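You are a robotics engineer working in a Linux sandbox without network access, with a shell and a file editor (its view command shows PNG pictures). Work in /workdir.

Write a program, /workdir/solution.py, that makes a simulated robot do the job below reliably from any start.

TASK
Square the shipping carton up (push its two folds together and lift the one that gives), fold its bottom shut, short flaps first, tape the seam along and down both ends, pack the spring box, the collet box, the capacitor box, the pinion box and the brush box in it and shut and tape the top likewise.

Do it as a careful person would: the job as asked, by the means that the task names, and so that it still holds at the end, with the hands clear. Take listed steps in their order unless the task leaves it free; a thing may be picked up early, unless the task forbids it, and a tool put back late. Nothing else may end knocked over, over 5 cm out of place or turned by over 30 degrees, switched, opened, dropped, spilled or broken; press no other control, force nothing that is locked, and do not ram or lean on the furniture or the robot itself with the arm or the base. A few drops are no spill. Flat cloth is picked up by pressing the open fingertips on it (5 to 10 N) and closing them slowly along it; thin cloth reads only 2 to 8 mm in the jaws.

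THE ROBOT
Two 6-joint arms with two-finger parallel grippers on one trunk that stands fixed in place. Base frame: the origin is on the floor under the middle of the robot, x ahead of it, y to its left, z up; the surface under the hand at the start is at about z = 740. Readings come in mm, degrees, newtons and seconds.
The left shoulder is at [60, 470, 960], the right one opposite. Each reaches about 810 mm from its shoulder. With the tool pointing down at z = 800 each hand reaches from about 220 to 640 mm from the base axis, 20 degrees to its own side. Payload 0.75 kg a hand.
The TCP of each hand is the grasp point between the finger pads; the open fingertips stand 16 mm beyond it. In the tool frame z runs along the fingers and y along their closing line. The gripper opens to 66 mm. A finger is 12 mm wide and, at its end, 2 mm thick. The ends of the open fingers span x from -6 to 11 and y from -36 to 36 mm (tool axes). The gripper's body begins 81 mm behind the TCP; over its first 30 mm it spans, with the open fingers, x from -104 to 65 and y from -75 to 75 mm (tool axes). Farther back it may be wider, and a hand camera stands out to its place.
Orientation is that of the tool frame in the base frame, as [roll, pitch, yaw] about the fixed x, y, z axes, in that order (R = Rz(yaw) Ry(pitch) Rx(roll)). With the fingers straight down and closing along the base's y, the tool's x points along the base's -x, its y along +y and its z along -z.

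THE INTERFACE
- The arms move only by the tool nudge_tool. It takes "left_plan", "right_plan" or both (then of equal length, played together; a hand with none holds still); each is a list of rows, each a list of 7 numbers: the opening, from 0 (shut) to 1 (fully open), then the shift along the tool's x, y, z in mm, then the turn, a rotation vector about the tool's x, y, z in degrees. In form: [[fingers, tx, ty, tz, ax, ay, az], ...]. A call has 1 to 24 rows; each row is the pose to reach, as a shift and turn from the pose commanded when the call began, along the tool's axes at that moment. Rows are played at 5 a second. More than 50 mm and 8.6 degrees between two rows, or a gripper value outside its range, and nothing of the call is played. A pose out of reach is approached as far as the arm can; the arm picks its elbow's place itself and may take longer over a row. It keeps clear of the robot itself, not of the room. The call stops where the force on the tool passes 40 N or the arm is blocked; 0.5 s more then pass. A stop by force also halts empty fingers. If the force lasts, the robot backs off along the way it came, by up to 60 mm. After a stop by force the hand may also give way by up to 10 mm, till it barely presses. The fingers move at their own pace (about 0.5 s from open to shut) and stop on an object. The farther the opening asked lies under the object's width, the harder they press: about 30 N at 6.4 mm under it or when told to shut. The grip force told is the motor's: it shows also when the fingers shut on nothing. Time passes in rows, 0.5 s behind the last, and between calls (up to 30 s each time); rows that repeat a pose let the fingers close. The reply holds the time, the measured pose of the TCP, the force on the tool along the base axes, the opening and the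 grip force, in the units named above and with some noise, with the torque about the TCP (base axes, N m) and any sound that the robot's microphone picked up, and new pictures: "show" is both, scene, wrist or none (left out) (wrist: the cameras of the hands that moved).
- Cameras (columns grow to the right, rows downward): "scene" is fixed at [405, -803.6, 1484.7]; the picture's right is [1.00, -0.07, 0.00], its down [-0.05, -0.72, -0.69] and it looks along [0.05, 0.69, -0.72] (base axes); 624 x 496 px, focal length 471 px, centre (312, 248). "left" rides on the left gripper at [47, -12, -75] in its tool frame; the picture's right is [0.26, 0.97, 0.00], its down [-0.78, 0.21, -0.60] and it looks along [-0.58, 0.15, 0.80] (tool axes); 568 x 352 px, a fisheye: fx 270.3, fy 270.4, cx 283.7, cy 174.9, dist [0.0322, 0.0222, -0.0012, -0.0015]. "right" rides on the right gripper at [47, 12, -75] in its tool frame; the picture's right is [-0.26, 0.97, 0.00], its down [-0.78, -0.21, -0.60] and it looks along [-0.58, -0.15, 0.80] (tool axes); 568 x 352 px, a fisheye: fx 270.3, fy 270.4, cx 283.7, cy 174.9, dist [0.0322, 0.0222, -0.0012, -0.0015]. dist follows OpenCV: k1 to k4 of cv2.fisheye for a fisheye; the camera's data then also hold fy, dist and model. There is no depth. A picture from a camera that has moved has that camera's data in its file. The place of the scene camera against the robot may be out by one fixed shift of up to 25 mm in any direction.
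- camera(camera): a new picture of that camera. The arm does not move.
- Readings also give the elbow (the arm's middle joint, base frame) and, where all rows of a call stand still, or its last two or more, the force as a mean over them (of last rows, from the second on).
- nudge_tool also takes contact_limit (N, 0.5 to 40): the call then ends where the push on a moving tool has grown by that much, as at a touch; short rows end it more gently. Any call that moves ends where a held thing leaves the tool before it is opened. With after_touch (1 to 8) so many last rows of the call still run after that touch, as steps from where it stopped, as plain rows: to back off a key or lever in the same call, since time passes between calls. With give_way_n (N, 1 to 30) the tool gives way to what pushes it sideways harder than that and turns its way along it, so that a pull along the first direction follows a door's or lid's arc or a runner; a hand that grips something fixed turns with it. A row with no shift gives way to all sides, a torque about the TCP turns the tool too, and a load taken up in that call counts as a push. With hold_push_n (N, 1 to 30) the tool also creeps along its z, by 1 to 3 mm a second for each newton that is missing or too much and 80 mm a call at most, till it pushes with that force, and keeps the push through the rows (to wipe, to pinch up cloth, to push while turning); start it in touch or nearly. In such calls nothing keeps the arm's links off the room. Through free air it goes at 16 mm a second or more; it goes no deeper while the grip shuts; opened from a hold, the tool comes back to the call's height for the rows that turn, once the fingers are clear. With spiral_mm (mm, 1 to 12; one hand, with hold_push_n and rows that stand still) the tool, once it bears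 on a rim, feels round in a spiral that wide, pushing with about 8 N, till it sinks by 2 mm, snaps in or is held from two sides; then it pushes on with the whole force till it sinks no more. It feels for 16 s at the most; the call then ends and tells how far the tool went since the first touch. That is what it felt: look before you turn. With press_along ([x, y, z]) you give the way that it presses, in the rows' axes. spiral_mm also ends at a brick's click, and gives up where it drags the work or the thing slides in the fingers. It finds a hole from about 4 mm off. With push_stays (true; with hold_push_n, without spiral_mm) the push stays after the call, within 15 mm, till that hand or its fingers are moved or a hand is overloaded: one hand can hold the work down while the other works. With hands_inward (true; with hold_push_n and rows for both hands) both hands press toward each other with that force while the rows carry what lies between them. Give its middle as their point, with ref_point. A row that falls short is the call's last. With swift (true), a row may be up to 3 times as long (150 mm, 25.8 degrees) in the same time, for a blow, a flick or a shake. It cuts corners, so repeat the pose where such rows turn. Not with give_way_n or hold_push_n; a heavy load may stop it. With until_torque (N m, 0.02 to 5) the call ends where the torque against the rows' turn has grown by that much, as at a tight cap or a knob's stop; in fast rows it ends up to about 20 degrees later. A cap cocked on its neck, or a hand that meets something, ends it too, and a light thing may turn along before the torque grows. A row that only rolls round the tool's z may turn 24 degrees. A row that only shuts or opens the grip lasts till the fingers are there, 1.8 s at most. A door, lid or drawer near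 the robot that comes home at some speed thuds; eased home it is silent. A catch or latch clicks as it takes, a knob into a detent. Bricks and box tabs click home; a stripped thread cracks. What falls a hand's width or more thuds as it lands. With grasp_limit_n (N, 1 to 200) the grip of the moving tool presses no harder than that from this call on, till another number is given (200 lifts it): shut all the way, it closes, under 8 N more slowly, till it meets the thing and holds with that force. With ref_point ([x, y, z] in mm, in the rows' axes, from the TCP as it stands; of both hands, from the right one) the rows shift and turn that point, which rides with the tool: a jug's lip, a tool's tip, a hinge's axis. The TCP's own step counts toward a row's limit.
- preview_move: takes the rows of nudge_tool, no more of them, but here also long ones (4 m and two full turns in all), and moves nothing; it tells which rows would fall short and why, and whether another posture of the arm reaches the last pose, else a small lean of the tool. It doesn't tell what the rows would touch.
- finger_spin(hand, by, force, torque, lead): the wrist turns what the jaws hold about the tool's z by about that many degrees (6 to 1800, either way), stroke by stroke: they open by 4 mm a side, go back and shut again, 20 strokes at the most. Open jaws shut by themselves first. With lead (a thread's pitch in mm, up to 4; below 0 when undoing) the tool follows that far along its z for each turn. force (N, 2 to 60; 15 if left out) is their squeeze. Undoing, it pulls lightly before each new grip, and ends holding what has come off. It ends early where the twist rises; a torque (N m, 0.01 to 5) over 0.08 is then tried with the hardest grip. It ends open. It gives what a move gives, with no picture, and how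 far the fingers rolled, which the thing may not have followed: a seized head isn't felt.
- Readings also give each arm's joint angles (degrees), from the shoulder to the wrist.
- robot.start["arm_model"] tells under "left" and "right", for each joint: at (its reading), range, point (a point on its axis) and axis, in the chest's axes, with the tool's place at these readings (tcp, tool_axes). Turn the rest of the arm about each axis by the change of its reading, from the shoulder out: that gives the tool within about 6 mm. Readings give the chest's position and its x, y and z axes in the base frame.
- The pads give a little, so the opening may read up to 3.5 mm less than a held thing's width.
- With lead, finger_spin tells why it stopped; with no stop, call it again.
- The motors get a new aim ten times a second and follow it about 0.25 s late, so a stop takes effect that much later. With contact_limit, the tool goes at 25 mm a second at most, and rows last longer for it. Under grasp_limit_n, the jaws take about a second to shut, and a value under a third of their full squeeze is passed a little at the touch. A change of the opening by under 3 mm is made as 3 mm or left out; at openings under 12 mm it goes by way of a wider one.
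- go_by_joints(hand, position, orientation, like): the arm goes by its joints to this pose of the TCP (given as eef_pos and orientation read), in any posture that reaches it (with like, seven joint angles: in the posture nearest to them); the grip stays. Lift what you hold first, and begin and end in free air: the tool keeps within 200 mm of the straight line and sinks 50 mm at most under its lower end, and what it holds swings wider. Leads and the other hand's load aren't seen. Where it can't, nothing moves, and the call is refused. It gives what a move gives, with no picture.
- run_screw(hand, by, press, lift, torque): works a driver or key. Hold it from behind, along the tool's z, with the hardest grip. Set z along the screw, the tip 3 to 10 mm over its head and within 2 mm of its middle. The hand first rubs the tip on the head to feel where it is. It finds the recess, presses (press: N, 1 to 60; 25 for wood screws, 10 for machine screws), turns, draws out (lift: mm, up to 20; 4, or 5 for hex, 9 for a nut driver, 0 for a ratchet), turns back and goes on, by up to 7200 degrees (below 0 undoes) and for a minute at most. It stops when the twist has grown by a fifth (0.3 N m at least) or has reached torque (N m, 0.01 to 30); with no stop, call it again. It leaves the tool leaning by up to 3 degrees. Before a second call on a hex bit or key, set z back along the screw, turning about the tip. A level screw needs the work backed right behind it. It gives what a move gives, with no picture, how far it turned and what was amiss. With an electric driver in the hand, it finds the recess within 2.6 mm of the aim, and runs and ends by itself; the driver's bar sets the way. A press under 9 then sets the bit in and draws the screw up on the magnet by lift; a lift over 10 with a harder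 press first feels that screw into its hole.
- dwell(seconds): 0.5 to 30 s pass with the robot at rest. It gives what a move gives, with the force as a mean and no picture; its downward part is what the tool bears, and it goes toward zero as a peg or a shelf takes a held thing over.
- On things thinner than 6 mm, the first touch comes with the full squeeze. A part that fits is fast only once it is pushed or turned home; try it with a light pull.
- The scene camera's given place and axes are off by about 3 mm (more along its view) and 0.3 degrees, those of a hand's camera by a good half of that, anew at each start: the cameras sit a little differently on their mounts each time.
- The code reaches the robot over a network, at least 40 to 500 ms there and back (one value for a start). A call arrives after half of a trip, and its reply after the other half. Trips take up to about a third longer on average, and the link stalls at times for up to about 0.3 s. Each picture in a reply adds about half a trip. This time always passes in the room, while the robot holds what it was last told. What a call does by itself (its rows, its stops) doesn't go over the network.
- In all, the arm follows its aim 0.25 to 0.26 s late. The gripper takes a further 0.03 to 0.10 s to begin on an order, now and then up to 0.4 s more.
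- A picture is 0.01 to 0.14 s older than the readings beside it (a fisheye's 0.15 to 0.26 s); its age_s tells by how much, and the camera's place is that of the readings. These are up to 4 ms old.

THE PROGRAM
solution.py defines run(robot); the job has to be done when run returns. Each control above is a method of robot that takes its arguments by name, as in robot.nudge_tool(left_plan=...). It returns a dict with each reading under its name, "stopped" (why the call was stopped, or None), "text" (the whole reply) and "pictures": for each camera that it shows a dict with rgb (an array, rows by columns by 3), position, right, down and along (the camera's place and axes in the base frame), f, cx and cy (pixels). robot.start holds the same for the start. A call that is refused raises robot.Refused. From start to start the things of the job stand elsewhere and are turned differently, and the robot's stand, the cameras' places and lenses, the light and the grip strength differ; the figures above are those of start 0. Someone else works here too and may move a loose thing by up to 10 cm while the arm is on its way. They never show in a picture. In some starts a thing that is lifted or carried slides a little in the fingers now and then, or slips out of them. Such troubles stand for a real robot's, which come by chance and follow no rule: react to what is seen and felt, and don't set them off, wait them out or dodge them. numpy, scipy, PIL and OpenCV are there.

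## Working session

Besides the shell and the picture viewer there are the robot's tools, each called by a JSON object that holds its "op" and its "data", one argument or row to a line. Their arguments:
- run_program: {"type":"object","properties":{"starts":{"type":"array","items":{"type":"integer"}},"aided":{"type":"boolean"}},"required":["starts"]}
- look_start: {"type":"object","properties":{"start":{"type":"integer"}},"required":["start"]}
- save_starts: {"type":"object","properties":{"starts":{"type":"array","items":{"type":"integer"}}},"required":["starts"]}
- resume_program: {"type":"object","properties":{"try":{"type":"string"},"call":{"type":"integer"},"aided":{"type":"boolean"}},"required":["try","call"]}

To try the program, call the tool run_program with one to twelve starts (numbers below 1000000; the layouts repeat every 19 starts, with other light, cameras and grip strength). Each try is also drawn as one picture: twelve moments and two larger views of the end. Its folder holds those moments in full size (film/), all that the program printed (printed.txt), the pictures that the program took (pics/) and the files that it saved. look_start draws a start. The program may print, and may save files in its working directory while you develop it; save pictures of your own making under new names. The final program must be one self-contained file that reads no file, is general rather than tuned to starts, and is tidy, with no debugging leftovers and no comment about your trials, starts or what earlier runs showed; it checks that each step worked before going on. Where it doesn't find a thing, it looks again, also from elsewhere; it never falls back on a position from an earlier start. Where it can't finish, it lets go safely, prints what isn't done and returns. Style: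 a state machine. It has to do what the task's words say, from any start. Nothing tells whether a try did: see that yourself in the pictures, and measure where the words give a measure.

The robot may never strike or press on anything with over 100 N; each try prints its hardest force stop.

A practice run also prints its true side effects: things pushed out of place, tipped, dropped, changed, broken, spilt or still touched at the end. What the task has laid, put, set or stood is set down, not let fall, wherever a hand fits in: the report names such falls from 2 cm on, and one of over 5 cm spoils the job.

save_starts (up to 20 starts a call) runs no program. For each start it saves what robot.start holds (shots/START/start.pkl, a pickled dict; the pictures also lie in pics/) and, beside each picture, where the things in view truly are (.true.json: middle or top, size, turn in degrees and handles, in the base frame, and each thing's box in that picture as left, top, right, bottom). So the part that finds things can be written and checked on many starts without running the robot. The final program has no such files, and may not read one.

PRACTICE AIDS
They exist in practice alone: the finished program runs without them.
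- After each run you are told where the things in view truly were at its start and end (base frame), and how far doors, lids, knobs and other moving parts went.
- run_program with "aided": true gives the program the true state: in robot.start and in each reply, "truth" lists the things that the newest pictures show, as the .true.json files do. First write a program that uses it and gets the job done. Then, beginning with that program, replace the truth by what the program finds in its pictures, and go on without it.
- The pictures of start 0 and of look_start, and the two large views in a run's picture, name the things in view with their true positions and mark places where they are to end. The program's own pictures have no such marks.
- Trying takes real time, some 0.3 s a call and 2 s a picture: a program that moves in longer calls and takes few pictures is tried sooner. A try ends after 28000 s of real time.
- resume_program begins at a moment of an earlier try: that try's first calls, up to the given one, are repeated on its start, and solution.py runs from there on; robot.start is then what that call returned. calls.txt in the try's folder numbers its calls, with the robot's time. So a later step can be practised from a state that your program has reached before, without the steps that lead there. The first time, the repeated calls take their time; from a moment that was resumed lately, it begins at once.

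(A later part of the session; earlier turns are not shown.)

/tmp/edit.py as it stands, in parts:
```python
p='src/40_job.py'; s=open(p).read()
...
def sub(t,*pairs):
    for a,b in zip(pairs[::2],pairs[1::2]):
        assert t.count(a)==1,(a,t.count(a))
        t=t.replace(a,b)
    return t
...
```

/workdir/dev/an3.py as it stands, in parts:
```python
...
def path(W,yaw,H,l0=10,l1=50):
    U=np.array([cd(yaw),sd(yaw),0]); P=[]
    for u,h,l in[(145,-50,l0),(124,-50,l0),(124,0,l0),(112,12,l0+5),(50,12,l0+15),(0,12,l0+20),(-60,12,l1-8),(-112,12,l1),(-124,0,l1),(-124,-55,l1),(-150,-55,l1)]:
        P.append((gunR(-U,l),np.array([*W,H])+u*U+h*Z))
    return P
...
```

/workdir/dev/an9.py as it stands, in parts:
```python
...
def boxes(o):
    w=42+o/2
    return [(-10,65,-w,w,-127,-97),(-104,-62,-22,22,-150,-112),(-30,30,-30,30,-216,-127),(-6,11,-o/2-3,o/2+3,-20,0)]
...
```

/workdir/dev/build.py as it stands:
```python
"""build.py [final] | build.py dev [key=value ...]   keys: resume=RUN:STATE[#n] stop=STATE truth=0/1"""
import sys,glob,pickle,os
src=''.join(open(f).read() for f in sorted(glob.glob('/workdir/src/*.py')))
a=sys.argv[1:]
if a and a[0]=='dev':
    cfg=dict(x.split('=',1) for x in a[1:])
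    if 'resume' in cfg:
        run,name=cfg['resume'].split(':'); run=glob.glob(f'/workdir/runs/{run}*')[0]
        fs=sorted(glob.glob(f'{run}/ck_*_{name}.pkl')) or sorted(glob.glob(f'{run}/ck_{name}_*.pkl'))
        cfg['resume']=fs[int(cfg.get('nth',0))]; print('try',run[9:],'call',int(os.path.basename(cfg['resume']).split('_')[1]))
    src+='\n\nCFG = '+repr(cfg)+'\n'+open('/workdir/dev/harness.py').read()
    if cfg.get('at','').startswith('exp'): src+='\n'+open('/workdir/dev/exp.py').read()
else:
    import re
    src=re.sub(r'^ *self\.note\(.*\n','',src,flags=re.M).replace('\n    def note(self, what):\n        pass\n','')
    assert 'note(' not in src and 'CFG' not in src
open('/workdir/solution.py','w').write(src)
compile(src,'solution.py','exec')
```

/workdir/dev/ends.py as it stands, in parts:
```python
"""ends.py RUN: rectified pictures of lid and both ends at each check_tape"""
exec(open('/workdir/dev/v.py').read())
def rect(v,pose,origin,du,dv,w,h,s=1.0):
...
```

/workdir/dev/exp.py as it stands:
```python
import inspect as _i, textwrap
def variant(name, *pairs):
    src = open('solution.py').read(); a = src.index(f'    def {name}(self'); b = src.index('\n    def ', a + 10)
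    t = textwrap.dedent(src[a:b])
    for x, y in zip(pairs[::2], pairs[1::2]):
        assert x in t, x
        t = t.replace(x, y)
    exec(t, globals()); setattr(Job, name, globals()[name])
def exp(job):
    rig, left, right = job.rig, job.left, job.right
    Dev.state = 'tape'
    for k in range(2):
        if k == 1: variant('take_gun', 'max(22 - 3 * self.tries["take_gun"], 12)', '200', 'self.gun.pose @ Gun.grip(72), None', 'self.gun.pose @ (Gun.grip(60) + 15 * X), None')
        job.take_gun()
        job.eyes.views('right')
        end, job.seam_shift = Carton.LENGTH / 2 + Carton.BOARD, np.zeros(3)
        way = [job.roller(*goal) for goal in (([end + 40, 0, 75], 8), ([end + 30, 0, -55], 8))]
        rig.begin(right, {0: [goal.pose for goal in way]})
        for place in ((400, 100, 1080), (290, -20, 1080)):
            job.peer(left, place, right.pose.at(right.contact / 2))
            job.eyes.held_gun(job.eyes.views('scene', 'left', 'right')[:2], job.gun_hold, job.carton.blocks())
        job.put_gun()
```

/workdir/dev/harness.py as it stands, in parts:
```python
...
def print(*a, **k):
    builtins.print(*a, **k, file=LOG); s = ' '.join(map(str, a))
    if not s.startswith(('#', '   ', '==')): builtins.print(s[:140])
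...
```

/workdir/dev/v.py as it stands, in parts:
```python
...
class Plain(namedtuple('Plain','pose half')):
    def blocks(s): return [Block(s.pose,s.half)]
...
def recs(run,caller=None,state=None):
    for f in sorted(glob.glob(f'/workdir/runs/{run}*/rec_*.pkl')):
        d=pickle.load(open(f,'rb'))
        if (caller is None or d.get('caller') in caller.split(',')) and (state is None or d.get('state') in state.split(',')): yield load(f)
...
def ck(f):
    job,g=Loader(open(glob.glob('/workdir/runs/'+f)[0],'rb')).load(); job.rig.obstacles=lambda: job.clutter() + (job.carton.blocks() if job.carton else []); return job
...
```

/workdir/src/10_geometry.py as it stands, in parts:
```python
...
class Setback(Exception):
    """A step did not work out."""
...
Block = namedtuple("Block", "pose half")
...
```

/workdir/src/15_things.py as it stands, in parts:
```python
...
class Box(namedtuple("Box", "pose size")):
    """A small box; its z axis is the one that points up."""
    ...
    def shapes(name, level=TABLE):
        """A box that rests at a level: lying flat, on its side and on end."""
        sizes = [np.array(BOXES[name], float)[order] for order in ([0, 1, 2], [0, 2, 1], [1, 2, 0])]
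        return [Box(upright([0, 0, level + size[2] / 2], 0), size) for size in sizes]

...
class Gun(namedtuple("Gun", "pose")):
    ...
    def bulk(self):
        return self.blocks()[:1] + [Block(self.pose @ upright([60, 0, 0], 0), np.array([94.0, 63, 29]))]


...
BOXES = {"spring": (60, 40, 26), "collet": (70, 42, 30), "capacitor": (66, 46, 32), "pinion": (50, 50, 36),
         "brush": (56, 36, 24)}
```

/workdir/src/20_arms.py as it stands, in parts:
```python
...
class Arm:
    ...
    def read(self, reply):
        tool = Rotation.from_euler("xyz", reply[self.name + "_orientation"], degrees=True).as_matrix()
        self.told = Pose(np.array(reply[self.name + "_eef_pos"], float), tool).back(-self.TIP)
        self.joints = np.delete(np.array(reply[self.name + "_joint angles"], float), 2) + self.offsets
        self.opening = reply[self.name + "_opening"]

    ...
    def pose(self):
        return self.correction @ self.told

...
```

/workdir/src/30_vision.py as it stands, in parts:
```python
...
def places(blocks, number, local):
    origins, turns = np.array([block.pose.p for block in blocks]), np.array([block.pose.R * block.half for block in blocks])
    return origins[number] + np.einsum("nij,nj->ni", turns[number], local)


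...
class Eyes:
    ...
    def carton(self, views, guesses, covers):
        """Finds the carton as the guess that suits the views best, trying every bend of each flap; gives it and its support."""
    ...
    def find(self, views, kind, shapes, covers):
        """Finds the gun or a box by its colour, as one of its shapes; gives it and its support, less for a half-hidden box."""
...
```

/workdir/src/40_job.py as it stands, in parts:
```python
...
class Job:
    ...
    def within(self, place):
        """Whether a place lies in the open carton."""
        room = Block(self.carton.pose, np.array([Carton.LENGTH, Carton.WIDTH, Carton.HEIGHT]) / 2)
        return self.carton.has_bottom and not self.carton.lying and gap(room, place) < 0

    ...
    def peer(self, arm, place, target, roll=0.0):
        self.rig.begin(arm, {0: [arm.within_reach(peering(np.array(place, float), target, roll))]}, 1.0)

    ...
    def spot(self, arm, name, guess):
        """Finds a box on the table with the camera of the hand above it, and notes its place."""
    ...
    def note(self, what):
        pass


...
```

```bash
cd /workdir; python - <<'E'
import sys; sys.path.insert(0,'/workdir/dev'); from ed import F
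F('30').sub('''            spread += [0.7 if 90 in guess.bends else 12] + [15] * len(free)
''','''            spread += [0.7 if 90 in guess.bends else 12] + [4 if guess.lying else 15] * len(free)
''','''    chosen = []
    for area, place in sorted(found, key=lambda spot: -spot[0]):
        if area > 250 and 180 < place[0] < 850 and''','''    chosen, reach = [], 720 if kind in BOXES else 850
    for area, place in sorted(found, key=lambda spot: -spot[0]):
        if area > 250 and 180 < place[0] < reach and''')
F('40').sub('''        self.tries = Counter()

''','''        self.tries, self.repeats = Counter(), 0

''','''            self.note(state)
''','''            if state != self.inspect:
                self.repeats = max(self.tries[name] - 2, 0)
            self.note(state)
''','''            self.peer(arm, places[(self.tries["inspect"] - 1) % len(places)], self.carton.pose.p)
''','''            self.peer(arm, places[(self.tries["inspect"] - 1 + self.repeats) % len(places)], self.carton.pose.p)
''','''        """Looks at the carton with all three cameras, from lookouts that leave the scene camera's sight free."""
''','''        """Looks at the carton from lookouts that leave the scene camera's sight free; from others if a step is repeated."""
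''','''            if any(map(self.in_the_way, self.boxes.items())):
''','''            if self.tries["stuck"] < 4 and any(map(self.in_the_way, self.boxes.items())):
''','''        look = self.tries["seek"] - 1 + sum(''','''        look = self.tries["seek"] - 1 + self.tries["stuck"] + sum(''',
'''        raise Setback("a box cannot be moved out of the way")
''','''        self.forget([name for name, _ in boxes])
        raise Setback("a box cannot be moved out of the way")
''','''        raise Setback("no box can be passed to the right hand")
''','''        self.forget(list(self.boxes))
        raise Setback("no box can be passed to the right hand")
''','''    def in_the_way(self''','''    def forget(self, names):
        """Has boxes and the free places looked for anew, from elsewhere."""
        self.boxes, self.places = {name: box for name, box in self.boxes.items() if name not in names}, []
        self.tries["stuck"] += 1

    def in_the_way(self''')
E
cat > /tmp/fp.py <<'E'
import sys
exec(open('/workdir/dev/v.py').read())
part=int(sys.argv[1])
dirs=[d for run in ('111','112','113','116') for d in sorted(glob.glob(f'/workdir/runs/{run}*'))][part::2]
for d in dirs:
    rs=[r for r in recs(d.split('/')[-1]+'/'*0,caller='seek') if r.name.split(':')[0]==d.split('/')[-1]][:2]
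    views=rs[0].views+rs[1].views
    cks=sorted(glob.glob(d+'/ck_*')); job=ck([c for c in cks if 'seek' not in c and 'survey' not in c][0][14:])
    T={**rs[0].truth,**rs[1].truth}; out=[]
    covers=job.carton.blocks()+job.gun.bulk()
    for name in BOXES:
        b=job.boxes[name]
        box,share=rs[0].E.find(views,name,Box.shapes(name),covers+[Block(b.pose,b.size/2+12)])
        if share>0.45: out.append(f'{name} {share:.2f} {box.pose.p.round()} (real {b.pose.p.round()})')
    print(d.split('/')[-1],*out,flush=True)
E
export OMP_NUM_THREADS=1 OPENBLAS_NUM_THREADS=1; (timeout 560 python /tmp/fp.py 0 > /tmp/h0.txt 2>&1 &  timeout 560 python /tmp/fp.py 1 > /tmp/h1.txt 2>&1; wait); cat /tmp/h0.txt /tmp/h1.txt | sort | cut -c1-230
```

```text
111_start57
111_start58
111_start61
111_start63
111_start66
111_start68
111_start69
111_start70
111_start71
111_start72
111_start73
111_start74
112_start101 pinion 0.61 [520. 131. 758.] (real [309. 255. 758.])
112_start104
112_start78 spring 0.62 [290. 213. 753.] (real [563.  22. 753.])
112_start79
112_start81
112_start83
112_start84 spring 0.79 [407. 188. 753.] (real [292. 110. 753.])
112_start86
112_start94
112_start95
112_start96
112_start99 brush 0.66 [329. 173. 752.] (real [ 397. -665.  752.])
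113_start105
113_start106
113_start107
113_start108
113_start109
113_start110
113_start111
113_start112
113_start113
113_start115
113_start116
113_start119
116_start1014
116_start1018
116_start20003
```

```bash
cd /workdir; python - <<'E'
import sys; sys.path.insert(0,'/workdir/dev'); from ed import F
F('40').sub('''            if share >= self.eyes.FAINT and not self.within(box.pose.p):
''','''            if share >= (self.eyes.FAINT if self.tries["seek"] > 1 else self.eyes.PLAIN) and not self.within(box.pose.p):
''')
E
python dev/build.py dev
```

```text
(no output)
```

{"op": "run_program", "data": {
  "starts": [1014,1018,20003,2001,2002,2003,2004,2005,2006,2007,2008,2009],
  "aided": true
}}

```text
start 1014: the program ran to its end; ended at 2101 s after 854 calls; force stops 0; side effects: none; picture: runs/120_start1014/film.png
truly, at the start (base frame, mm): spring box middle [344.0, 177.0, 753.0], turned -82.0 degrees; shipping carton inside top [431.0, -183.0, 818.0], turned -113.0 degrees; collet box middle [399.0, 8.0, 755.0], turned -98.0 degrees; capacitor box middle [473.0, 26.0, 756.0], turned -100.0 degrees; pinion box middle [307.0, 87.0, 758.0], turned -149.0 degrees; brush box middle [564.0, -20.0, 752.0], turned -151.0 degrees; shipping carton back bottom flap middle [332.0, -304.0, 751.0], turned to 0.0 degrees (shut 90.0, open 0.0); shipping carton front bottom flap middle [390.0, -166.0, 742.0], turned to 0.0 degrees (shut 90.0, open 0.0); shipping carton right bottom flap middle [323.0, -338.0, 744.0], turned to -0.0 degrees (shut 90.0, open 0.0); shipping carton back wall middle [412.0, -337.0, 751.0], turned to 178.0 degrees (shut 90.0, open 0.0); shipping carton left bottom flap middle [407.0, -135.0, 748.0], turned to 0.0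 degrees (shut 90.0, open 0.0); shipping carton right wall middle [399.0, -370.0, 744.0], turned to 2.0 degrees (shut 90.0, open 0.0); shipping carton left wall middle [483.0, -167.0, 748.0], turned to 2.0 degrees (shut 90.0, open 0.0); shipping carton back top flap middle [492.0, -371.0, 751.0], turned to 0.0 degrees (shut 90.0, open 0.0); shipping carton right top flap middle [475.0, -401.0, 744.0], turned to -0.0 degrees (shut 90.0, open 0.0); shipping carton front top flap middle [549.0, -232.0, 742.0], turned to 0.0 degrees (shut 90.0, open 0.0)
truly, at the end (base frame, mm): shipping carton middle [497.0, -93.0, 790.0], turned -42.0 degrees; shipping carton inside top [446.0, -150.0, 748.0], turned -42.0 degrees
truly, parts that move: shipping carton back bottom flap turns from 90 (shut) to 0 (open) degrees: 0 at the start, -7.3 to 90.6 on the way, 90.1 at the end; shipping carton front bottom flap turns from 90 (shut) to 0 (open) degrees: 0 at the start, -1.5 to 90.3 on the way, 90 at the end; shipping carton right bottom flap turns from 90 (shut) to 0 (open) degrees: -0 at the start, -4.2 to 145.4 on the way, 89.7 at the end; shipping carton back wall turns from 90 (shut) to 0 (open) degrees: 178 at the start, 45 to 178 on the way, 92.4 at the end; shipping carton left bottom flap turns from 90 (shut) to 0 (open) degrees: 0 at the start, -5.9 to 142.5 on the way, 89.7 at the end; shipping carton right wall turns from 90 (shut) to 0 (open) degrees: 2 at the start, 2 to 135 on the way, 87.6 at the end; shipping carton left wall turns from 90 (shut) to 0 (open) degrees: 2 at the start, 2 to 135 on the way, 87.6 at the end; shipping carton back top flap turns from 90 (shut) to 0 (open) degrees: 0 at the start, -98.2 to 90.3 on the way, 90 at the end
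seek: a box is not in sight
The carton is packed, shut and taped.
end r=1096 cpu=84

start 1018: the program ran to its end; ended at 2126 s after 862 calls; force stops 0; side effects: none; picture: runs/120_start1018/film.png
truly, at the start (base frame, mm): shipping carton middle [456.0, -153.0, 742.0], turned -71.0 degrees; spring box middle [329.0, 196.0, 753.0], turned 74.0 degrees; shipping carton inside top [417.0, -167.0, 818.0], turned -71.0 degrees; collet box middle [425.0, 69.0, 755.0], turned 102.0 degrees; capacitor box middle [542.0, 163.0, 756.0], turned -89.0 degrees; pinion box middle [513.0, 307.0, 758.0], turned 4.0 degrees; brush box middle [552.0, 78.0, 752.0], turned 154.0 degrees; shipping carton left bottom flap middle [367.0, -148.0, 748.0], turned to 0.0 degrees (shut 90.0, open 0.0); shipping carton front bottom flap middle [375.0, -182.0, 742.0], turned to 0.0 degrees (shut 90.0, open 0.0); shipping carton left wall middle [445.0, -120.0, 748.0], turned to 2.0 degrees (shut 90.0, open 0.0); shipping carton left top flap middle [522.0, -93.0, 748.0], turned to 0.0 degrees (shut 90.0, open 0.0); shipping carton back bottom flap middle [425.0, -324.0, 751.0], turned to 0.0 degrees (shut 90.0, open 0.0); shipping carton front top flap middle [538.0, -125.0, 742.0], turned to 0.0 degrees (shut 90.0, open 0.0); shipping carton back wall middle [506.0, -295.0, 751.0], turned to 178.0 degrees (shut 90.0, open 0.0); shipping carton right bottom flap middle [440.0, -355.0, 744.0], turned to -0.0 degrees (shut 90.0, open 0.0); shipping carton right wall middle [518.0, -328.0, 744.0], turned to 2.0 degrees (shut 90.0, open 0.0)
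truly, at the end (base frame, mm): shipping carton middle [496.0, -92.0, 790.0], turned -35.0 degrees; shipping carton inside top [452.0, -155.0, 748.0], turned -35.0 degrees
truly, parts that move: shipping carton left bottom flap turns from 90 (shut) to 0 (open) degrees: 0 at the start, -1.8 to 141.9 on the way, 89.7 at the end; shipping carton front bottom flap turns from 90 (shut) to 0 (open) degrees: 0 at the start, -1.2 to 90.3 on the way, 90 at the end; shipping carton left wall turns from 90 (shut) to 0 (open) degrees: 2 at the start, 2 to 135 on the way, 89.4 at the end; shipping carton left top flap turns from 90 (shut) to 0 (open) degrees: 0 at the start, -1.5 to 142.5 on the way, 90 at the end; shipping carton back bottom flap turns from 90 (shut) to 0 (open) degrees: 0 at the start, -12.7 to 90.4 on the way, 90 at the end; shipping carton front top flap turns from 90 (shut) to 0 (open) degrees: 0 at the start, -103.8 to 90.3 on the way, 90.3 at the end; shipping carton back wall turns from 90 (shut) to 0 (open) degrees: 178 at the start, 45 to 178 on the way, 90.6 at the end; shipping carton right bottom flap turns from 90 (shut) to 0 (open) degrees: -0 at the start, -5.3 to 143.9 on the way, 89.7 at the end
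seek: a box is not in sight
!! 149 left hand out of reach, approached as far as the arm can: row 1 (row 1: the arm can't take that pose from this posture; short by 0.0 
The carton is packed, shut and taped.
end r=1093 cpu=82

start 20003: the program ran to its end; ended at 2193 s after 854 calls; force stops 0; side effects: none; picture: runs/120_start20003/film.png
truly, at the start (base frame, mm): shipping carton middle [468.0, -144.0, 742.0], turned -75.0 degrees; spring box middle [331.0, 90.0, 753.0], turned 2.0 degrees; shipping carton inside top [428.0, -155.0, 818.0], turned -75.0 degrees; collet box middle [566.0, 96.0, 755.0], turned 117.0 degrees; capacitor box middle [478.0, 195.0, 756.0], turned -23.0 degrees; pinion box middle [328.0, 183.0, 758.0], turned -26.0 degrees; brush box middle [438.0, 68.0, 752.0], turned 55.0 degrees; shipping carton left bottom flap middle [380.0, -131.0, 748.0], turned to 0.0 degrees (shut 90.0, open 0.0); shipping carton front bottom flap middle [385.0, -166.0, 742.0], turned to 0.0 degrees (shut 90.0, open 0.0); shipping carton left wall middle [459.0, -110.0, 748.0], turned to 2.0 degrees (shut 90.0, open 0.0); shipping carton back bottom flap middle [424.0, -311.0, 751.0], turned to 0.0 degrees (shut 90.0, open 0.0); shipping carton left top flap middle [539.0, -88.0, 748.0], turned to 0.0 degrees (shut 90.0, open 0.0); shipping carton back wall middle [507.0, -288.0, 751.0], turned to 178.0 degrees (shut 90.0, open 0.0); shipping carton front top flap middle [552.0, -121.0, 742.0], turned to 0.0 degrees (shut 90.0, open 0.0); shipping carton right bottom flap middle [437.0, -344.0, 744.0], turned to -0.0 degrees (shut 90.0, open 0.0); shipping carton right wall middle [517.0, -322.0, 744.0], turned to 2.0 degrees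 (shut 90.0, open 0.0)
truly, at the end (base frame, mm): shipping carton middle [483.0, -120.0, 790.0], turned -42.0 degrees; shipping carton inside top [432.0, -177.0, 748.0], turned -42.0 degrees
truly, parts that move: shipping carton left bottom flap turns from 90 (shut) to 0 (open) degrees: 0 at the start, -0.2 to 142.5 on the way, 89.7 at the end; shipping carton front bottom flap turns from 90 (shut) to 0 (open) degrees: 0 at the start, -1.5 to 90.3 on the way, 90 at the end; shipping carton left wall turns from 90 (shut) to 0 (open) degrees: 2 at the start, 2 to 135 on the way, 87.9 at the end; shipping carton back bottom flap turns from 90 (shut) to 0 (open) degrees: 0 at the start, -7.2 to 90.4 on the way, 90 at the end; shipping carton left top flap turns from 90 (shut) to 0 (open) degrees: 0 at the start, 0 to 142.5 on the way, 90 at the end; shipping carton back wall turns from 90 (shut) to 0 (open) degrees: 178 at the start, 45 to 178 on the way, 92.1 at the end; shipping carton front top flap turns from 90 (shut) to 0 (open) degrees: 0 at the start, -87.8 to 90.4 on the way, 90.3 at the end; shipping carton right bottom flap turns from 90 (shut) to 0 (open) degrees: -0 at the start, -0 to 145.9 on the way, 89.7 at the end
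pack: the fingers have missed the spring box
The carton is packed, shut and taped.
end r=1090 cpu=80

start 2001: the program ran to its end; ended at 2029 s after 852 calls; force stops 0; side effects: none; picture: runs/120_start2001/film.png
truly, at the start (base frame, mm): shipping carton middle [468.0, -57.0, 742.0], turned -81.0 degrees; spring box middle [525.0, 141.0, 753.0], turned -42.0 degrees; shipping carton inside top [426.0, -64.0, 818.0], turned -81.0 degrees; collet box middle [333.0, 118.0, 755.0], turned 95.0 degrees; capacitor box middle [486.0, 237.0, 756.0], turned -6.0 degrees; pinion box middle [308.0, 254.0, 758.0], turned 154.0 degrees; brush box middle [421.0, 142.0, 752.0], turned 155.0 degrees; shipping carton back bottom flap middle [406.0, -219.0, 751.0], turned to 0.0 degrees (shut 90.0, open 0.0); shipping carton front bottom flap middle [382.0, -71.0, 742.0], turned to 0.0 degrees (shut 90.0, open 0.0); shipping carton left bottom flap middle [381.0, -35.0, 748.0], turned to 0.0 degrees (shut 90.0, open 0.0); shipping carton back wall middle [491.0, -205.0, 751.0], turned to 178.0 degrees (shut 90.0, open 0.0); shipping carton left wall middle [462.0, -22.0, 748.0], turned to 2.0 degrees (shut 90.0, open 0.0); shipping carton back top flap middle [576.0, -192.0, 751.0], turned to 0.0 degrees (shut 90.0, open 0.0); shipping carton front top flap middle [553.0, -44.0, 742.0], turned to 0.0 degrees (shut 90.0, open 0.0); shipping carton left top flap middle [544.0, -10.0, 748.0], turned to 0.0 degrees (shut 90.0, open 0.0); red tape gun middle [552.0, -437.0, 769.0], turned 14.0 degrees
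truly, at the end (base frame, mm): shipping carton middle [479.0, -108.0, 790.0], turned -42.0 degrees; shipping carton inside top [427.0, -165.0, 748.0], turned -42.0 degrees
truly, parts that move: shipping carton back bottom flap turns from 90 (shut) to 0 (open) degrees: 0 at the start, -7.8 to 90.4 on the way, 90 at the end; shipping carton front bottom flap turns from 90 (shut) to 0 (open) degrees: 0 at the start, -1.5 to 90.3 on the way, 90 at the end; shipping carton left bottom flap turns from 90 (shut) to 0 (open) degrees: 0 at the start, -4.3 to 142.4 on the way, 89.7 at the end; shipping carton back wall turns from 90 (shut) to 0 (open) degrees: 178 at the start, 45 to 178 on the way, 91.8 at the end; shipping carton left wall turns from 90 (shut) to 0 (open) degrees: 2 at the start, 2 to 135 on the way, 88.2 at the end; shipping carton back top flap turns from 90 (shut) to 0 (open) degrees: 0 at the start, -100 to 90.3 on the way, 90.1 at the end; shipping carton front top flap turns from 90 (shut) to 0 (open) degrees: 0 at the start, -110.9 to 90.4 on the way, 90.3 at the end; shipping carton left top flap turns from 90 (shut) to 0 (open) degrees: 0 at the start, -2.4 to 142.5 on the way, 90 at the end
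The carton is packed, shut and taped.
end r=1082 cpu=80

start 2002: the program ran to its end; ended at 2068 s after 837 calls; force stops 0; side effects: none; picture: runs/120_start2002/film.png
truly, at the start (base frame, mm): spring box middle [345.0, 177.0, 753.0], turned -82.0 degrees; shipping carton inside top [431.0, -183.0, 818.0], turned -113.0 degrees; collet box middle [399.0, 8.0, 755.0], turned -98.0 degrees; capacitor box middle [473.0, 25.0, 756.0], turned -100.0 degrees; pinion box middle [307.0, 87.0, 758.0], turned -149.0 degrees; brush box middle [564.0, -21.0, 752.0], turned -151.0 degrees; shipping carton back top flap middle [492.0, -371.0, 751.0], turned to 0.0 degrees (shut 90.0, open 0.0); shipping carton back wall middle [412.0, -338.0, 751.0], turned to 178.0 degrees (shut 90.0, open 0.0); shipping carton right top flap middle [475.0, -402.0, 744.0], turned to -0.0 degrees (shut 90.0, open 0.0); shipping carton right wall middle [398.0, -370.0, 744.0], turned to 2.0 degrees (shut 90.0, open 0.0); shipping carton back bottom flap middle [332.0, -304.0, 751.0], turned to 0.0 degrees (shut 90.0, open 0.0); shipping carton right bottom flap middle [322.0, -338.0, 744.0], turned to -0.0 degrees (shut 90.0, open 0.0); shipping carton front top flap middle [549.0, -232.0, 742.0], turned to 0.0 degrees (shut 90.0, open 0.0); shipping carton left top flap middle [559.0, -198.0, 748.0], turned to 0.0 degrees (shut 90.0, open 0.0); shipping carton left wall middle [483.0, -167.0, 748.0], turned to 2.0 degrees (shut 90.0, open 0.0); shipping carton front bottom flap middle [390.0, -166.0, 742.0], turned to 0.0 degrees (shut 90.0, open 0.0)
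truly, at the end (base frame, mm): shipping carton middle [499.0, -100.0, 790.0], turned -45.0 degrees; shipping carton inside top [445.0, -154.0, 748.0], turned -45.0 degrees
truly, parts that move: shipping carton back top flap turns from 90 (shut) to 0 (open) degrees: 0 at the start, -96.5 to 90.4 on the way, 90.1 at the end; shipping carton back wall turns from 90 (shut) to 0 (open) degrees: 178 at the start, 45 to 178 on the way, 91.1 at the end; shipping carton right top flap turns from 90 (shut) to 0 (open) degrees: -0 at the start, -1.3 to 145 on the way, 90.2 at the end; shipping carton right wall turns from 90 (shut) to 0 (open) degrees: 2 at the start, 2 to 135 on the way, 88.9 at the end; shipping carton back bottom flap turns from 90 (shut) to 0 (open) degrees: 0 at the start, -7.3 to 90.3 on the way, 90 at the end; shipping carton right bottom flap turns from 90 (shut) to 0 (open) degrees: -0 at the start, -3.7 to 141.4 on the way, 89.7 at the end; shipping carton front top flap turns from 90 (shut) to 0 (open) degrees: 0 at the start, -89.3 to 90.4 on the way, 90.3 at the end; shipping carton left top flap turns from 90 (shut) to 0 (open) degrees: 0 at the start, 0 to 142.5 on the way, 90 at the end
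seek: a box is not in sight
The carton is packed, shut and taped.
end r=1072 cpu=83

start 2003: the program ran to its end; ended at 1925 s after 803 calls; force stops 0; side effects: none; picture: runs/120_start2003/film.png
truly, at the start (base frame, mm): spring box middle [289.0, 111.0, 753.0], turned -153.0 degrees; shipping carton inside top [461.0, -147.0, 818.0], turned -84.0 degrees; collet box middle [384.0, 300.0, 755.0], turned -1.0 degrees; capacitor box middle [406.0, 57.0, 756.0], turned -128.0 degrees; pinion box middle [396.0, 176.0, 758.0], turned 40.0 degrees; brush box middle [547.0, 176.0, 752.0], turned -16.0 degrees; shipping carton left bottom flap middle [418.0, -116.0, 748.0], turned to 0.0 degrees (shut 90.0, open 0.0); shipping carton front bottom flap middle [417.0, -151.0, 742.0], turned to 0.0 degrees (shut 90.0, open 0.0); shipping carton left wall middle [500.0, -108.0, 748.0], turned to 2.0 degrees (shut 90.0, open 0.0); shipping carton back bottom flap middle [432.0, -300.0, 751.0], turned to 0.0 degrees (shut 90.0, open 0.0); shipping carton right bottom flap middle [439.0, -335.0, 744.0], turned to -0.0 degrees (shut 90.0, open 0.0); shipping carton back wall middle [518.0, -292.0, 751.0], turned to 178.0 degrees (shut 90.0, open 0.0); shipping carton left top flap middle [582.0, -99.0, 748.0], turned to 0.0 degrees (shut 90.0, open 0.0); shipping carton front top flap middle [589.0, -134.0, 742.0], turned to 0.0 degrees (shut 90.0, open 0.0); shipping carton right wall middle [521.0, -327.0, 744.0], turned to 2.0 degrees (shut 90.0, open 0.0); shipping carton back top flap middle [604.0, -283.0, 751.0], turned to 0.0 degrees (shut 90.0, open 0.0)
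truly, at the end (base frame, mm): shipping carton middle [512.0, -91.0, 790.0], turned -47.0 degrees; shipping carton inside top [456.0, -144.0, 748.0], turned -47.0 degrees
truly, parts that move: shipping carton left bottom flap turns from 90 (shut) to 0 (open) degrees: 0 at the start, -0.2 to 142.4 on the way, 89.7 at the end; shipping carton front bottom flap turns from 90 (shut) to 0 (open) degrees: 0 at the start, -3.8 to 90.3 on the way, 90 at the end; shipping carton left wall turns from 90 (shut) to 0 (open) degrees: 2 at the start, 2 to 135 on the way, 87.4 at the end; shipping carton back bottom flap turns from 90 (shut) to 0 (open) degrees: 0 at the start, -9.5 to 90.4 on the way, 90 at the end; shipping carton right bottom flap turns from 90 (shut) to 0 (open) degrees: -0 at the start, -0.1 to 145.7 on the way, 89.7 at the end; shipping carton back wall turns from 90 (shut) to 0 (open) degrees: 178 at the start, 45 to 178 on the way, 92.6 at the end; shipping carton left top flap turns from 90 (shut) to 0 (open) degrees: 0 at the start, -0.7 to 142.5 on the way, 90 at the end; shipping carton front top flap turns from 90 (shut) to 0 (open) degrees: 0 at the start, -89.7 to 90.4 on the way, 90.3 at the end
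The carton is packed, shut and taped.
end r=1008 cpu=80

start 2004: the program ran to its end; ended at 2204 s after 950 calls; force stops 0; side effects: none; picture: runs/120_start2004/film.png
truly, at the start (base frame, mm): shipping carton middle [452.0, -83.0, 742.0], turned -93.0 degrees; spring box middle [281.0, 104.0, 753.0], turned -96.0 degrees; shipping carton inside top [410.0, -80.0, 818.0], turned -93.0 degrees; collet box middle [345.0, 268.0, 755.0], turned 63.0 degrees; capacitor box middle [580.0, 114.0, 756.0], turned 108.0 degrees; pinion box middle [503.0, 182.0, 758.0], turned -7.0 degrees; brush box middle [401.0, 151.0, 752.0], turned 77.0 degrees; shipping carton back wall middle [443.0, -233.0, 751.0], turned to 178.0 degrees (shut 90.0, open 0.0); shipping carton back bottom flap middle [357.0, -227.0, 751.0], turned to 0.0 degrees (shut 90.0, open 0.0); shipping carton right bottom flap middle [359.0, -263.0, 744.0], turned to -0.0 degrees (shut 90.0, open 0.0); shipping carton back top flap middle [529.0, -238.0, 751.0], turned to 0.0 degrees (shut 90.0, open 0.0); shipping carton front bottom flap middle [366.0, -78.0, 742.0], turned to 0.0 degrees (shut 90.0, open 0.0); shipping carton left wall middle [454.0, -48.0, 748.0], turned to 2.0 degrees (shut 90.0, open 0.0); shipping carton left bottom flap middle [372.0, -43.0, 748.0], turned to 0.0 degrees (shut 90.0, open 0.0); shipping carton front top flap middle [538.0, -88.0, 742.0], turned to 0.0 degrees (shut 90.0, open 0.0); shipping carton left top flap middle [537.0, -53.0, 748.0], turned to 0.0 degrees (shut 90.0, open 0.0)
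truly, at the end (base frame, mm): shipping carton middle [484.0, -106.0, 790.0], turned -44.0 degrees; shipping carton inside top [431.0, -162.0, 748.0], turned -44.0 degrees
truly, parts that move: shipping carton back wall turns from 90 (shut) to 0 (open) degrees: 178 at the start, 45 to 178 on the way, 92.4 at the end; shipping carton back bottom flap turns from 90 (shut) to 0 (open) degrees: 0 at the start, -6.5 to 90.3 on the way, 90 at the end; shipping carton right bottom flap turns from 90 (shut) to 0 (open) degrees: -0 at the start, -2.8 to 144.3 on the way, 89.7 at the end; shipping carton back top flap turns from 90 (shut) to 0 (open) degrees: 0 at the start, -95.1 to 90.3 on the way, 90.1 at the end; shipping carton front bottom flap turns from 90 (shut) to 0 (open) degrees: 0 at the start, -0.6 to 90.3 on the way, 90 at the end; shipping carton left wall turns from 90 (shut) to 0 (open) degrees: 2 at the start, 2 to 135 on the way, 87.6 at the end; shipping carton left bottom flap turns from 90 (shut) to 0 (open) degrees: 0 at the start, -0.8 to 145.4 on the way, 89.7 at the end; shipping carton front top flap turns from 90 (shut) to 0 (open) degrees: 0 at the start, -104.3 to 90.3 on the way, 90.3 at the end
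seek: a box is not in sight
!! STOP 470 stopped in row 7 (right hand): the held thing left the tool; the commanded pose is now the measured one
pack: stopped in row 7 (right hand): the held thing left the tool; the commanded pose is now the measured one
seek: a box is not in sight
!! STOP 680 stopped in row 10 (right hand): the held thing left the tool; the commanded pose is now the measured one
pack: stopped in row 10 (right hand): the held thing left the tool; the commanded pose is now the measured one
The carton is packed, shut and taped.
end r=1143 cpu=88

start 2005: the program ran to its end; ended at 2329 s after 967 calls; force stops 0; side effects: none; picture: runs/120_start2005/film.png
truly, at the start (base frame, mm): shipping carton middle [471.0, -106.0, 742.0], turned -86.0 degrees; spring box middle [365.0, 93.0, 753.0], turned -57.0 degrees; shipping carton inside top [429.0, -108.0, 818.0], turned -86.0 degrees; collet box middle [280.0, 202.0, 755.0], turned -97.0 degrees; capacitor box middle [365.0, 192.0, 756.0], turned -81.0 degrees; pinion box middle [465.0, 216.0, 758.0], turned 149.0 degrees; brush box middle [578.0, 66.0, 752.0], turned 164.0 degrees; shipping carton left bottom flap middle [387.0, -76.0, 748.0], turned to 0.0 degrees (shut 90.0, open 0.0); shipping carton front bottom flap middle [385.0, -111.0, 742.0], turned to 0.0 degrees (shut 90.0, open 0.0); shipping carton back bottom flap middle [395.0, -261.0, 751.0], turned to 0.0 degrees (shut 90.0, open 0.0); shipping carton left wall middle [469.0, -71.0, 748.0], turned to 2.0 degrees (shut 90.0, open 0.0); shipping carton back wall middle [481.0, -255.0, 751.0], turned to 178.0 degrees (shut 90.0, open 0.0); shipping carton left top flap middle [551.0, -65.0, 748.0], turned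 to 0.0 degrees (shut 90.0, open 0.0); shipping carton front top flap middle [558.0, -100.0, 742.0], turned to 0.0 degrees (shut 90.0, open 0.0); shipping carton back top flap middle [567.0, -250.0, 751.0], turned to 0.0 degrees (shut 90.0, open 0.0)
truly, at the end (base frame, mm): shipping carton middle [488.0, -87.0, 790.0], turned -36.0 degrees; shipping carton inside top [444.0, -149.0, 748.0], turned -36.0 degrees
truly, parts that move: shipping carton left bottom flap turns from 90 (shut) to 0 (open) degrees: 0 at the start, -2.8 to 142.5 on the way, 89.7 at the end; shipping carton front bottom flap turns from 90 (shut) to 0 (open) degrees: 0 at the start, -1.5 to 90.3 on the way, 90 at the end; shipping carton back bottom flap turns from 90 (shut) to 0 (open) degrees: 0 at the start, -5.6 to 90.4 on the way, 90 at the end; shipping carton left wall turns from 90 (shut) to 0 (open) degrees: 2 at the start, 2 to 135 on the way, 89.3 at the end; shipping carton back wall turns from 90 (shut) to 0 (open) degrees: 178 at the start, 45 to 178 on the way, 90.7 at the end; shipping carton left top flap turns from 90 (shut) to 0 (open) degrees: 0 at the start, -1.4 to 142.5 on the way, 90 at the end; shipping carton front top flap turns from 90 (shut) to 0 (open) degrees: 0 at the start, -111.2 to 90.4 on the way, 90.3 at the end; shipping carton back top flap turns from 90 (shut) to 0 (open) degrees: 0 at the start, -98.7 to 90.3 on the way, 90 at the end
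seek: a box is not in sight
check_tape: the tape is not whole
The carton is packed, shut and taped.
end r=1225 cpu=88

start 2006: the program ran to its end; ended at 2016 s after 812 calls; force stops 0; side effects: none; picture: runs/120_start2006/film.png
truly, at the start (base frame, mm): shipping carton middle [456.0, -153.0, 742.0], turned -71.0 degrees; spring box middle [329.0, 196.0, 753.0], turned 74.0 degrees; shipping carton inside top [417.0, -167.0, 818.0], turned -71.0 degrees; collet box middle [425.0, 69.0, 755.0], turned 102.0 degrees; capacitor box middle [542.0, 163.0, 756.0], turned -89.0 degrees; pinion box middle [513.0, 307.0, 758.0], turned 4.0 degrees; brush box middle [552.0, 78.0, 752.0], turned 154.0 degrees; shipping carton front bottom flap middle [375.0, -182.0, 742.0], turned to 0.0 degrees (shut 90.0, open 0.0); shipping carton left bottom flap middle [367.0, -148.0, 748.0], turned to 0.0 degrees (shut 90.0, open 0.0); shipping carton back bottom flap middle [425.0, -323.0, 751.0], turned to 0.0 degrees (shut 90.0, open 0.0); shipping carton left wall middle [445.0, -120.0, 748.0], turned to 2.0 degrees (shut 90.0, open 0.0); shipping carton back wall middle [506.0, -295.0, 751.0], turned to 178.0 degrees (shut 90.0, open 0.0); shipping carton right bottom flap middle [440.0, -355.0, 744.0], turned to -0.0 degrees (shut 90.0, open 0.0); shipping carton right wall middle [518.0, -328.0, 744.0], turned to 2.0 degrees (shut 90.0, open 0.0); shipping carton left top flap middle [523.0, -93.0, 748.0], turned to 0.0 degrees (shut 90.0, open 0.0); shipping carton front top flap middle [538.0, -125.0, 742.0], turned to 0.0 degrees (shut 90.0, open 0.0)
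truly, at the end (base frame, mm): shipping carton middle [491.0, -101.0, 790.0], turned -39.0 degrees; shipping carton inside top [443.0, -161.0, 748.0], turned -39.0 degrees
truly, parts that move: shipping carton front bottom flap turns from 90 (shut) to 0 (open) degrees: 0 at the start, -1.5 to 90.3 on the way, 90 at the end; shipping carton left bottom flap turns from 90 (shut) to 0 (open) degrees: 0 at the start, -0.9 to 143 on the way, 89.7 at the end; shipping carton back bottom flap turns from 90 (shut) to 0 (open) degrees: 0 at the start, -7.9 to 90.6 on the way, 90 at the end; shipping carton left wall turns from 90 (shut) to 0 (open) degrees: 2 at the start, 2 to 134.3 on the way, 87.9 at the end; shipping carton back wall turns from 90 (shut) to 0 (open) degrees: 178 at the start, 45.8 to 178 on the way, 92.1 at the end; shipping carton right bottom flap turns from 90 (shut) to 0 (open) degrees: -0 at the start, -0 to 142.1 on the way, 89.7 at the end; shipping carton right wall turns from 90 (shut) to 0 (open) degrees: 2 at the start, 2 to 134.2 on the way, 87.9 at the end; shipping carton left top flap turns from 90 (shut) to 0 (open) degrees: 0 at the start, -0.1 to 142.5 on the way, 90 at the end
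The carton is packed, shut and taped.
end r=1022 cpu=76

start 2007: the program ran to its end; ended at 2334 s after 911 calls; force stops 0; side effects: none; picture: runs/120_start2007/film.png
truly, at the start (base frame, mm): shipping carton middle [449.0, -268.0, 742.0], turned -82.0 degrees; spring box middle [457.0, 69.0, 753.0], turned 81.0 degrees; shipping carton inside top [407.0, -275.0, 818.0], turned -82.0 degrees; collet box middle [375.0, 127.0, 755.0], turned -21.0 degrees; capacitor box middle [316.0, 30.0, 756.0], turned 90.0 degrees; pinion box middle [400.0, -22.0, 758.0], turned 121.0 degrees; brush box middle [567.0, -12.0, 752.0], turned 170.0 degrees; shipping carton left wall middle [444.0, -234.0, 748.0], turned to 2.0 degrees (shut 90.0, open 0.0); shipping carton back wall middle [470.0, -417.0, 751.0], turned to 178.0 degrees (shut 90.0, open 0.0); shipping carton front bottom flap middle [363.0, -281.0, 742.0], turned to 0.0 degrees (shut 90.0, open 0.0); shipping carton left bottom flap middle [362.0, -246.0, 748.0], turned to 0.0 degrees (shut 90.0, open 0.0); shipping carton back bottom flap middle [385.0, -429.0, 751.0], turned to 0.0 degrees (shut 90.0, open 0.0); shipping carton front top flap middle [534.0, -256.0, 742.0], turned to 0.0 degrees (shut 90.0, open 0.0); shipping carton left top flap middle [525.0, -222.0, 748.0], turned to 0.0 degrees (shut 90.0, open 0.0); shipping carton back top flap middle [556.0, -404.0, 751.0], turned to 0.0 degrees (shut 90.0, open 0.0); leaflet middle [850.0, -227.0, 873.0], turned -86.0 degrees
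truly, at the end (base frame, mm): shipping carton middle [492.0, -94.0, 790.0], turned -40.0 degrees; shipping carton inside top [443.0, -153.0, 748.0], turned -40.0 degrees
truly, parts that move: shipping carton left wall turns from 90 (shut) to 0 (open) degrees: 2 at the start, 2 to 135 on the way, 87.9 at the end; shipping carton back wall turns from 90 (shut) to 0 (open) degrees: 178 at the start, 45 to 178 on the way, 92.1 at the end; shipping carton front bottom flap turns from 90 (shut) to 0 (open) degrees: 0 at the start, -1.5 to 90.3 on the way, 90 at the end; shipping carton left bottom flap turns from 90 (shut) to 0 (open) degrees: 0 at the start, -1 to 142.8 on the way, 89.7 at the end; shipping carton back bottom flap turns from 90 (shut) to 0 (open) degrees: 0 at the start, -7 to 90.3 on the way, 90 at the end; shipping carton front top flap turns from 90 (shut) to 0 (open) degrees: 0 at the start, -87 to 90.3 on the way, 90.3 at the end; shipping carton left top flap turns from 90 (shut) to 0 (open) degrees: 0 at the start, -0.6 to 142.5 on the way, 90 at the end; shipping carton back top flap turns from 90 (shut) to 0 (open) degrees: 0 at the start, -95.1 to 90.3 on the way, 90.1 at the end
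pack: the fingers have missed the spring box
solution.py:2184: UserWarning: Optimal rotation is not uniquely or poorly defined for the given sets of vectors.
  A, B = np.array(A), np.array(B); R = Rotation.align_vectors(B - B.mean(0), A - A.mean(0))[0].as_matrix(); p = B.mean(0) - R @ A.mean(0)
The carton is packed, shut and taped.
end r=1180 cpu=89

start 2008: the program ran to its end; ended at 2402 s after 972 calls; force stops 0; side effects: none; picture: runs/120_start2008/film.png
truly, at the start (base frame, mm): shipping carton middle [468.0, -157.0, 742.0], turned -81.0 degrees; spring box middle [299.0, 15.0, 753.0], turned -166.0 degrees; shipping carton inside top [426.0, -164.0, 818.0], turned -81.0 degrees; collet box middle [334.0, 137.0, 755.0], turned 130.0 degrees; capacitor box middle [383.0, 19.0, 756.0], turned -81.0 degrees; pinion box middle [474.0, 189.0, 758.0], turned -179.0 degrees; brush box middle [493.0, 88.0, 752.0], turned -100.0 degrees; shipping carton front bottom flap middle [382.0, -171.0, 742.0], turned to 0.0 degrees (shut 90.0, open 0.0); shipping carton left bottom flap middle [381.0, -135.0, 748.0], turned to 0.0 degrees (shut 90.0, open 0.0); shipping carton back bottom flap middle [406.0, -319.0, 751.0], turned to 0.0 degrees (shut 90.0, open 0.0); shipping carton left wall middle [462.0, -122.0, 748.0], turned to 2.0 degrees (shut 90.0, open 0.0); shipping carton back wall middle [491.0, -305.0, 751.0], turned to 178.0 degrees (shut 90.0, open 0.0); shipping carton left top flap middle [544.0, -110.0, 748.0], turned to 0.0 degrees (shut 90.0, open 0.0); shipping carton front top flap middle [553.0, -144.0, 742.0], turned to 0.0 degrees (shut 90.0, open 0.0); shipping carton back top flap middle [576.0, -292.0, 751.0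], turned to 0.0 degrees (shut 90.0, open 0.0); red tape gun middle [552.0, -537.0, 769.0], turned 14.0 degrees
truly, at the end (base frame, mm): shipping carton middle [485.0, -106.0, 790.0], turned -47.0 degrees; shipping carton inside top [430.0, -158.0, 748.0], turned -47.0 degrees
truly, parts that move: shipping carton front bottom flap turns from 90 (shut) to 0 (open) degrees: 0 at the start, -1.1 to 90.3 on the way, 90 at the end; shipping carton left bottom flap turns from 90 (shut) to 0 (open) degrees: 0 at the start, -4.1 to 142.2 on the way, 89.7 at the end; shipping carton back bottom flap turns from 90 (shut) to 0 (open) degrees: 0 at the start, -5.6 to 90.3 on the way, 90 at the end; shipping carton left wall turns from 90 (shut) to 0 (open) degrees: 2 at the start, 2 to 135 on the way, 87.5 at the end; shipping carton back wall turns from 90 (shut) to 0 (open) degrees: 178 at the start, 45 to 178 on the way, 92.5 at the end; shipping carton left top flap turns from 90 (shut) to 0 (open) degrees: 0 at the start, -2.3 to 142.5 on the way, 90 at the end; shipping carton front top flap turns from 90 (shut) to 0 (open) degrees: 0 at the start, -113.3 to 90.4 on the way, 90.3 at the end; shipping carton back top flap turns from 90 (shut) to 0 (open) degrees: 0 at the start, -99 to 90.3 on the way, 90 at the end
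check_tape: the tape is not whole
pack: the fingers have missed the pinion box
The carton is packed, shut and taped.
end r=1223 cpu=84

start 2009: the program ran to its end; ended at 2255 s after 850 calls; force stops 0; side effects: none; picture: runs/120_start2009/film.png
truly, at the start (base frame, mm): shipping carton middle [462.0, -41.0, 742.0], turned -97.0 degrees; spring box middle [302.0, 197.0, 753.0], turned 113.0 degrees; shipping carton inside top [420.0, -36.0, 818.0], turned -97.0 degrees; collet box middle [303.0, 300.0, 755.0], turned -41.0 degrees; capacitor box middle [405.0, 155.0, 756.0], turned -81.0 degrees; pinion box middle [529.0, 182.0, 758.0], turned 48.0 degrees; brush box middle [299.0, 96.0, 752.0], turned 173.0 degrees; shipping carton front bottom flap middle [376.0, -31.0, 742.0], turned to 0.0 degrees (shut 90.0, open 0.0); shipping carton left bottom flap middle [384.0, 3.0, 748.0], turned to 0.0 degrees (shut 90.0, open 0.0); shipping carton back bottom flap middle [359.0, -180.0, 751.0], turned to 0.0 degrees (shut 90.0, open 0.0); shipping carton right bottom flap middle [358.0, -215.0, 744.0], turned to -0.0 degrees (shut 90.0, open 0.0); shipping carton left wall middle [466.0, -6.0, 748.0], turned to 2.0 degrees (shut 90.0, open 0.0); shipping carton back wall middle [444.0, -190.0, 751.0], turned to 178.0 degrees (shut 90.0, open 0.0); shipping carton left top flap middle [548.0, -16.0, 748.0], turned to 0.0 degrees (shut 90.0, open 0.0); shipping carton right wall middle [440.0, -225.0, 744.0], turned to 2.0 degrees (shut 90.0, open 0.0); shipping carton front top flap middle [547.0, -51.0, 742.0], turned to 0.0 degrees (shut 90.0, open 0.0)
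truly, at the end (base frame, mm): shipping carton middle [487.0, -102.0, 790.0], turned -42.0 degrees; shipping carton inside top [436.0, -159.0, 748.0], turned -42.0 degrees
truly, parts that move: shipping carton front bottom flap turns from 90 (shut) to 0 (open) degrees: 0 at the start, -0.4 to 90.3 on the way, 90 at the end; shipping carton left bottom flap turns from 90 (shut) to 0 (open) degrees: 0 at the start, -1.4 to 142.1 on the way, 89.7 at the end; shipping carton back bottom flap turns from 90 (shut) to 0 (open) degrees: 0 at the start, -9.1 to 90.4 on the way, 90 at the end; shipping carton right bottom flap turns from 90 (shut) to 0 (open) degrees: -0 at the start, -3.5 to 145.9 on the way, 89.7 at the end; shipping carton left wall turns from 90 (shut) to 0 (open) degrees: 2 at the start, 2 to 135 on the way, 88.1 at the end; shipping carton back wall turns from 90 (shut) to 0 (open) degrees: 178 at the start, 45 to 178 on the way, 91.9 at the end; shipping carton left top flap turns from 90 (shut) to 0 (open) degrees: 0 at the start, -0.8 to 142.5 on the way, 90 at the end; shipping carton right wall turns from 90 (shut) to 0 (open) degrees: 2 at the start, 2 to 135 on the way, 88.1 at the end
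pack: the fingers have missed the spring box
pack: the spring box is not as it was
The carton is packed, shut and taped.
end r=1127 cpu=83
```

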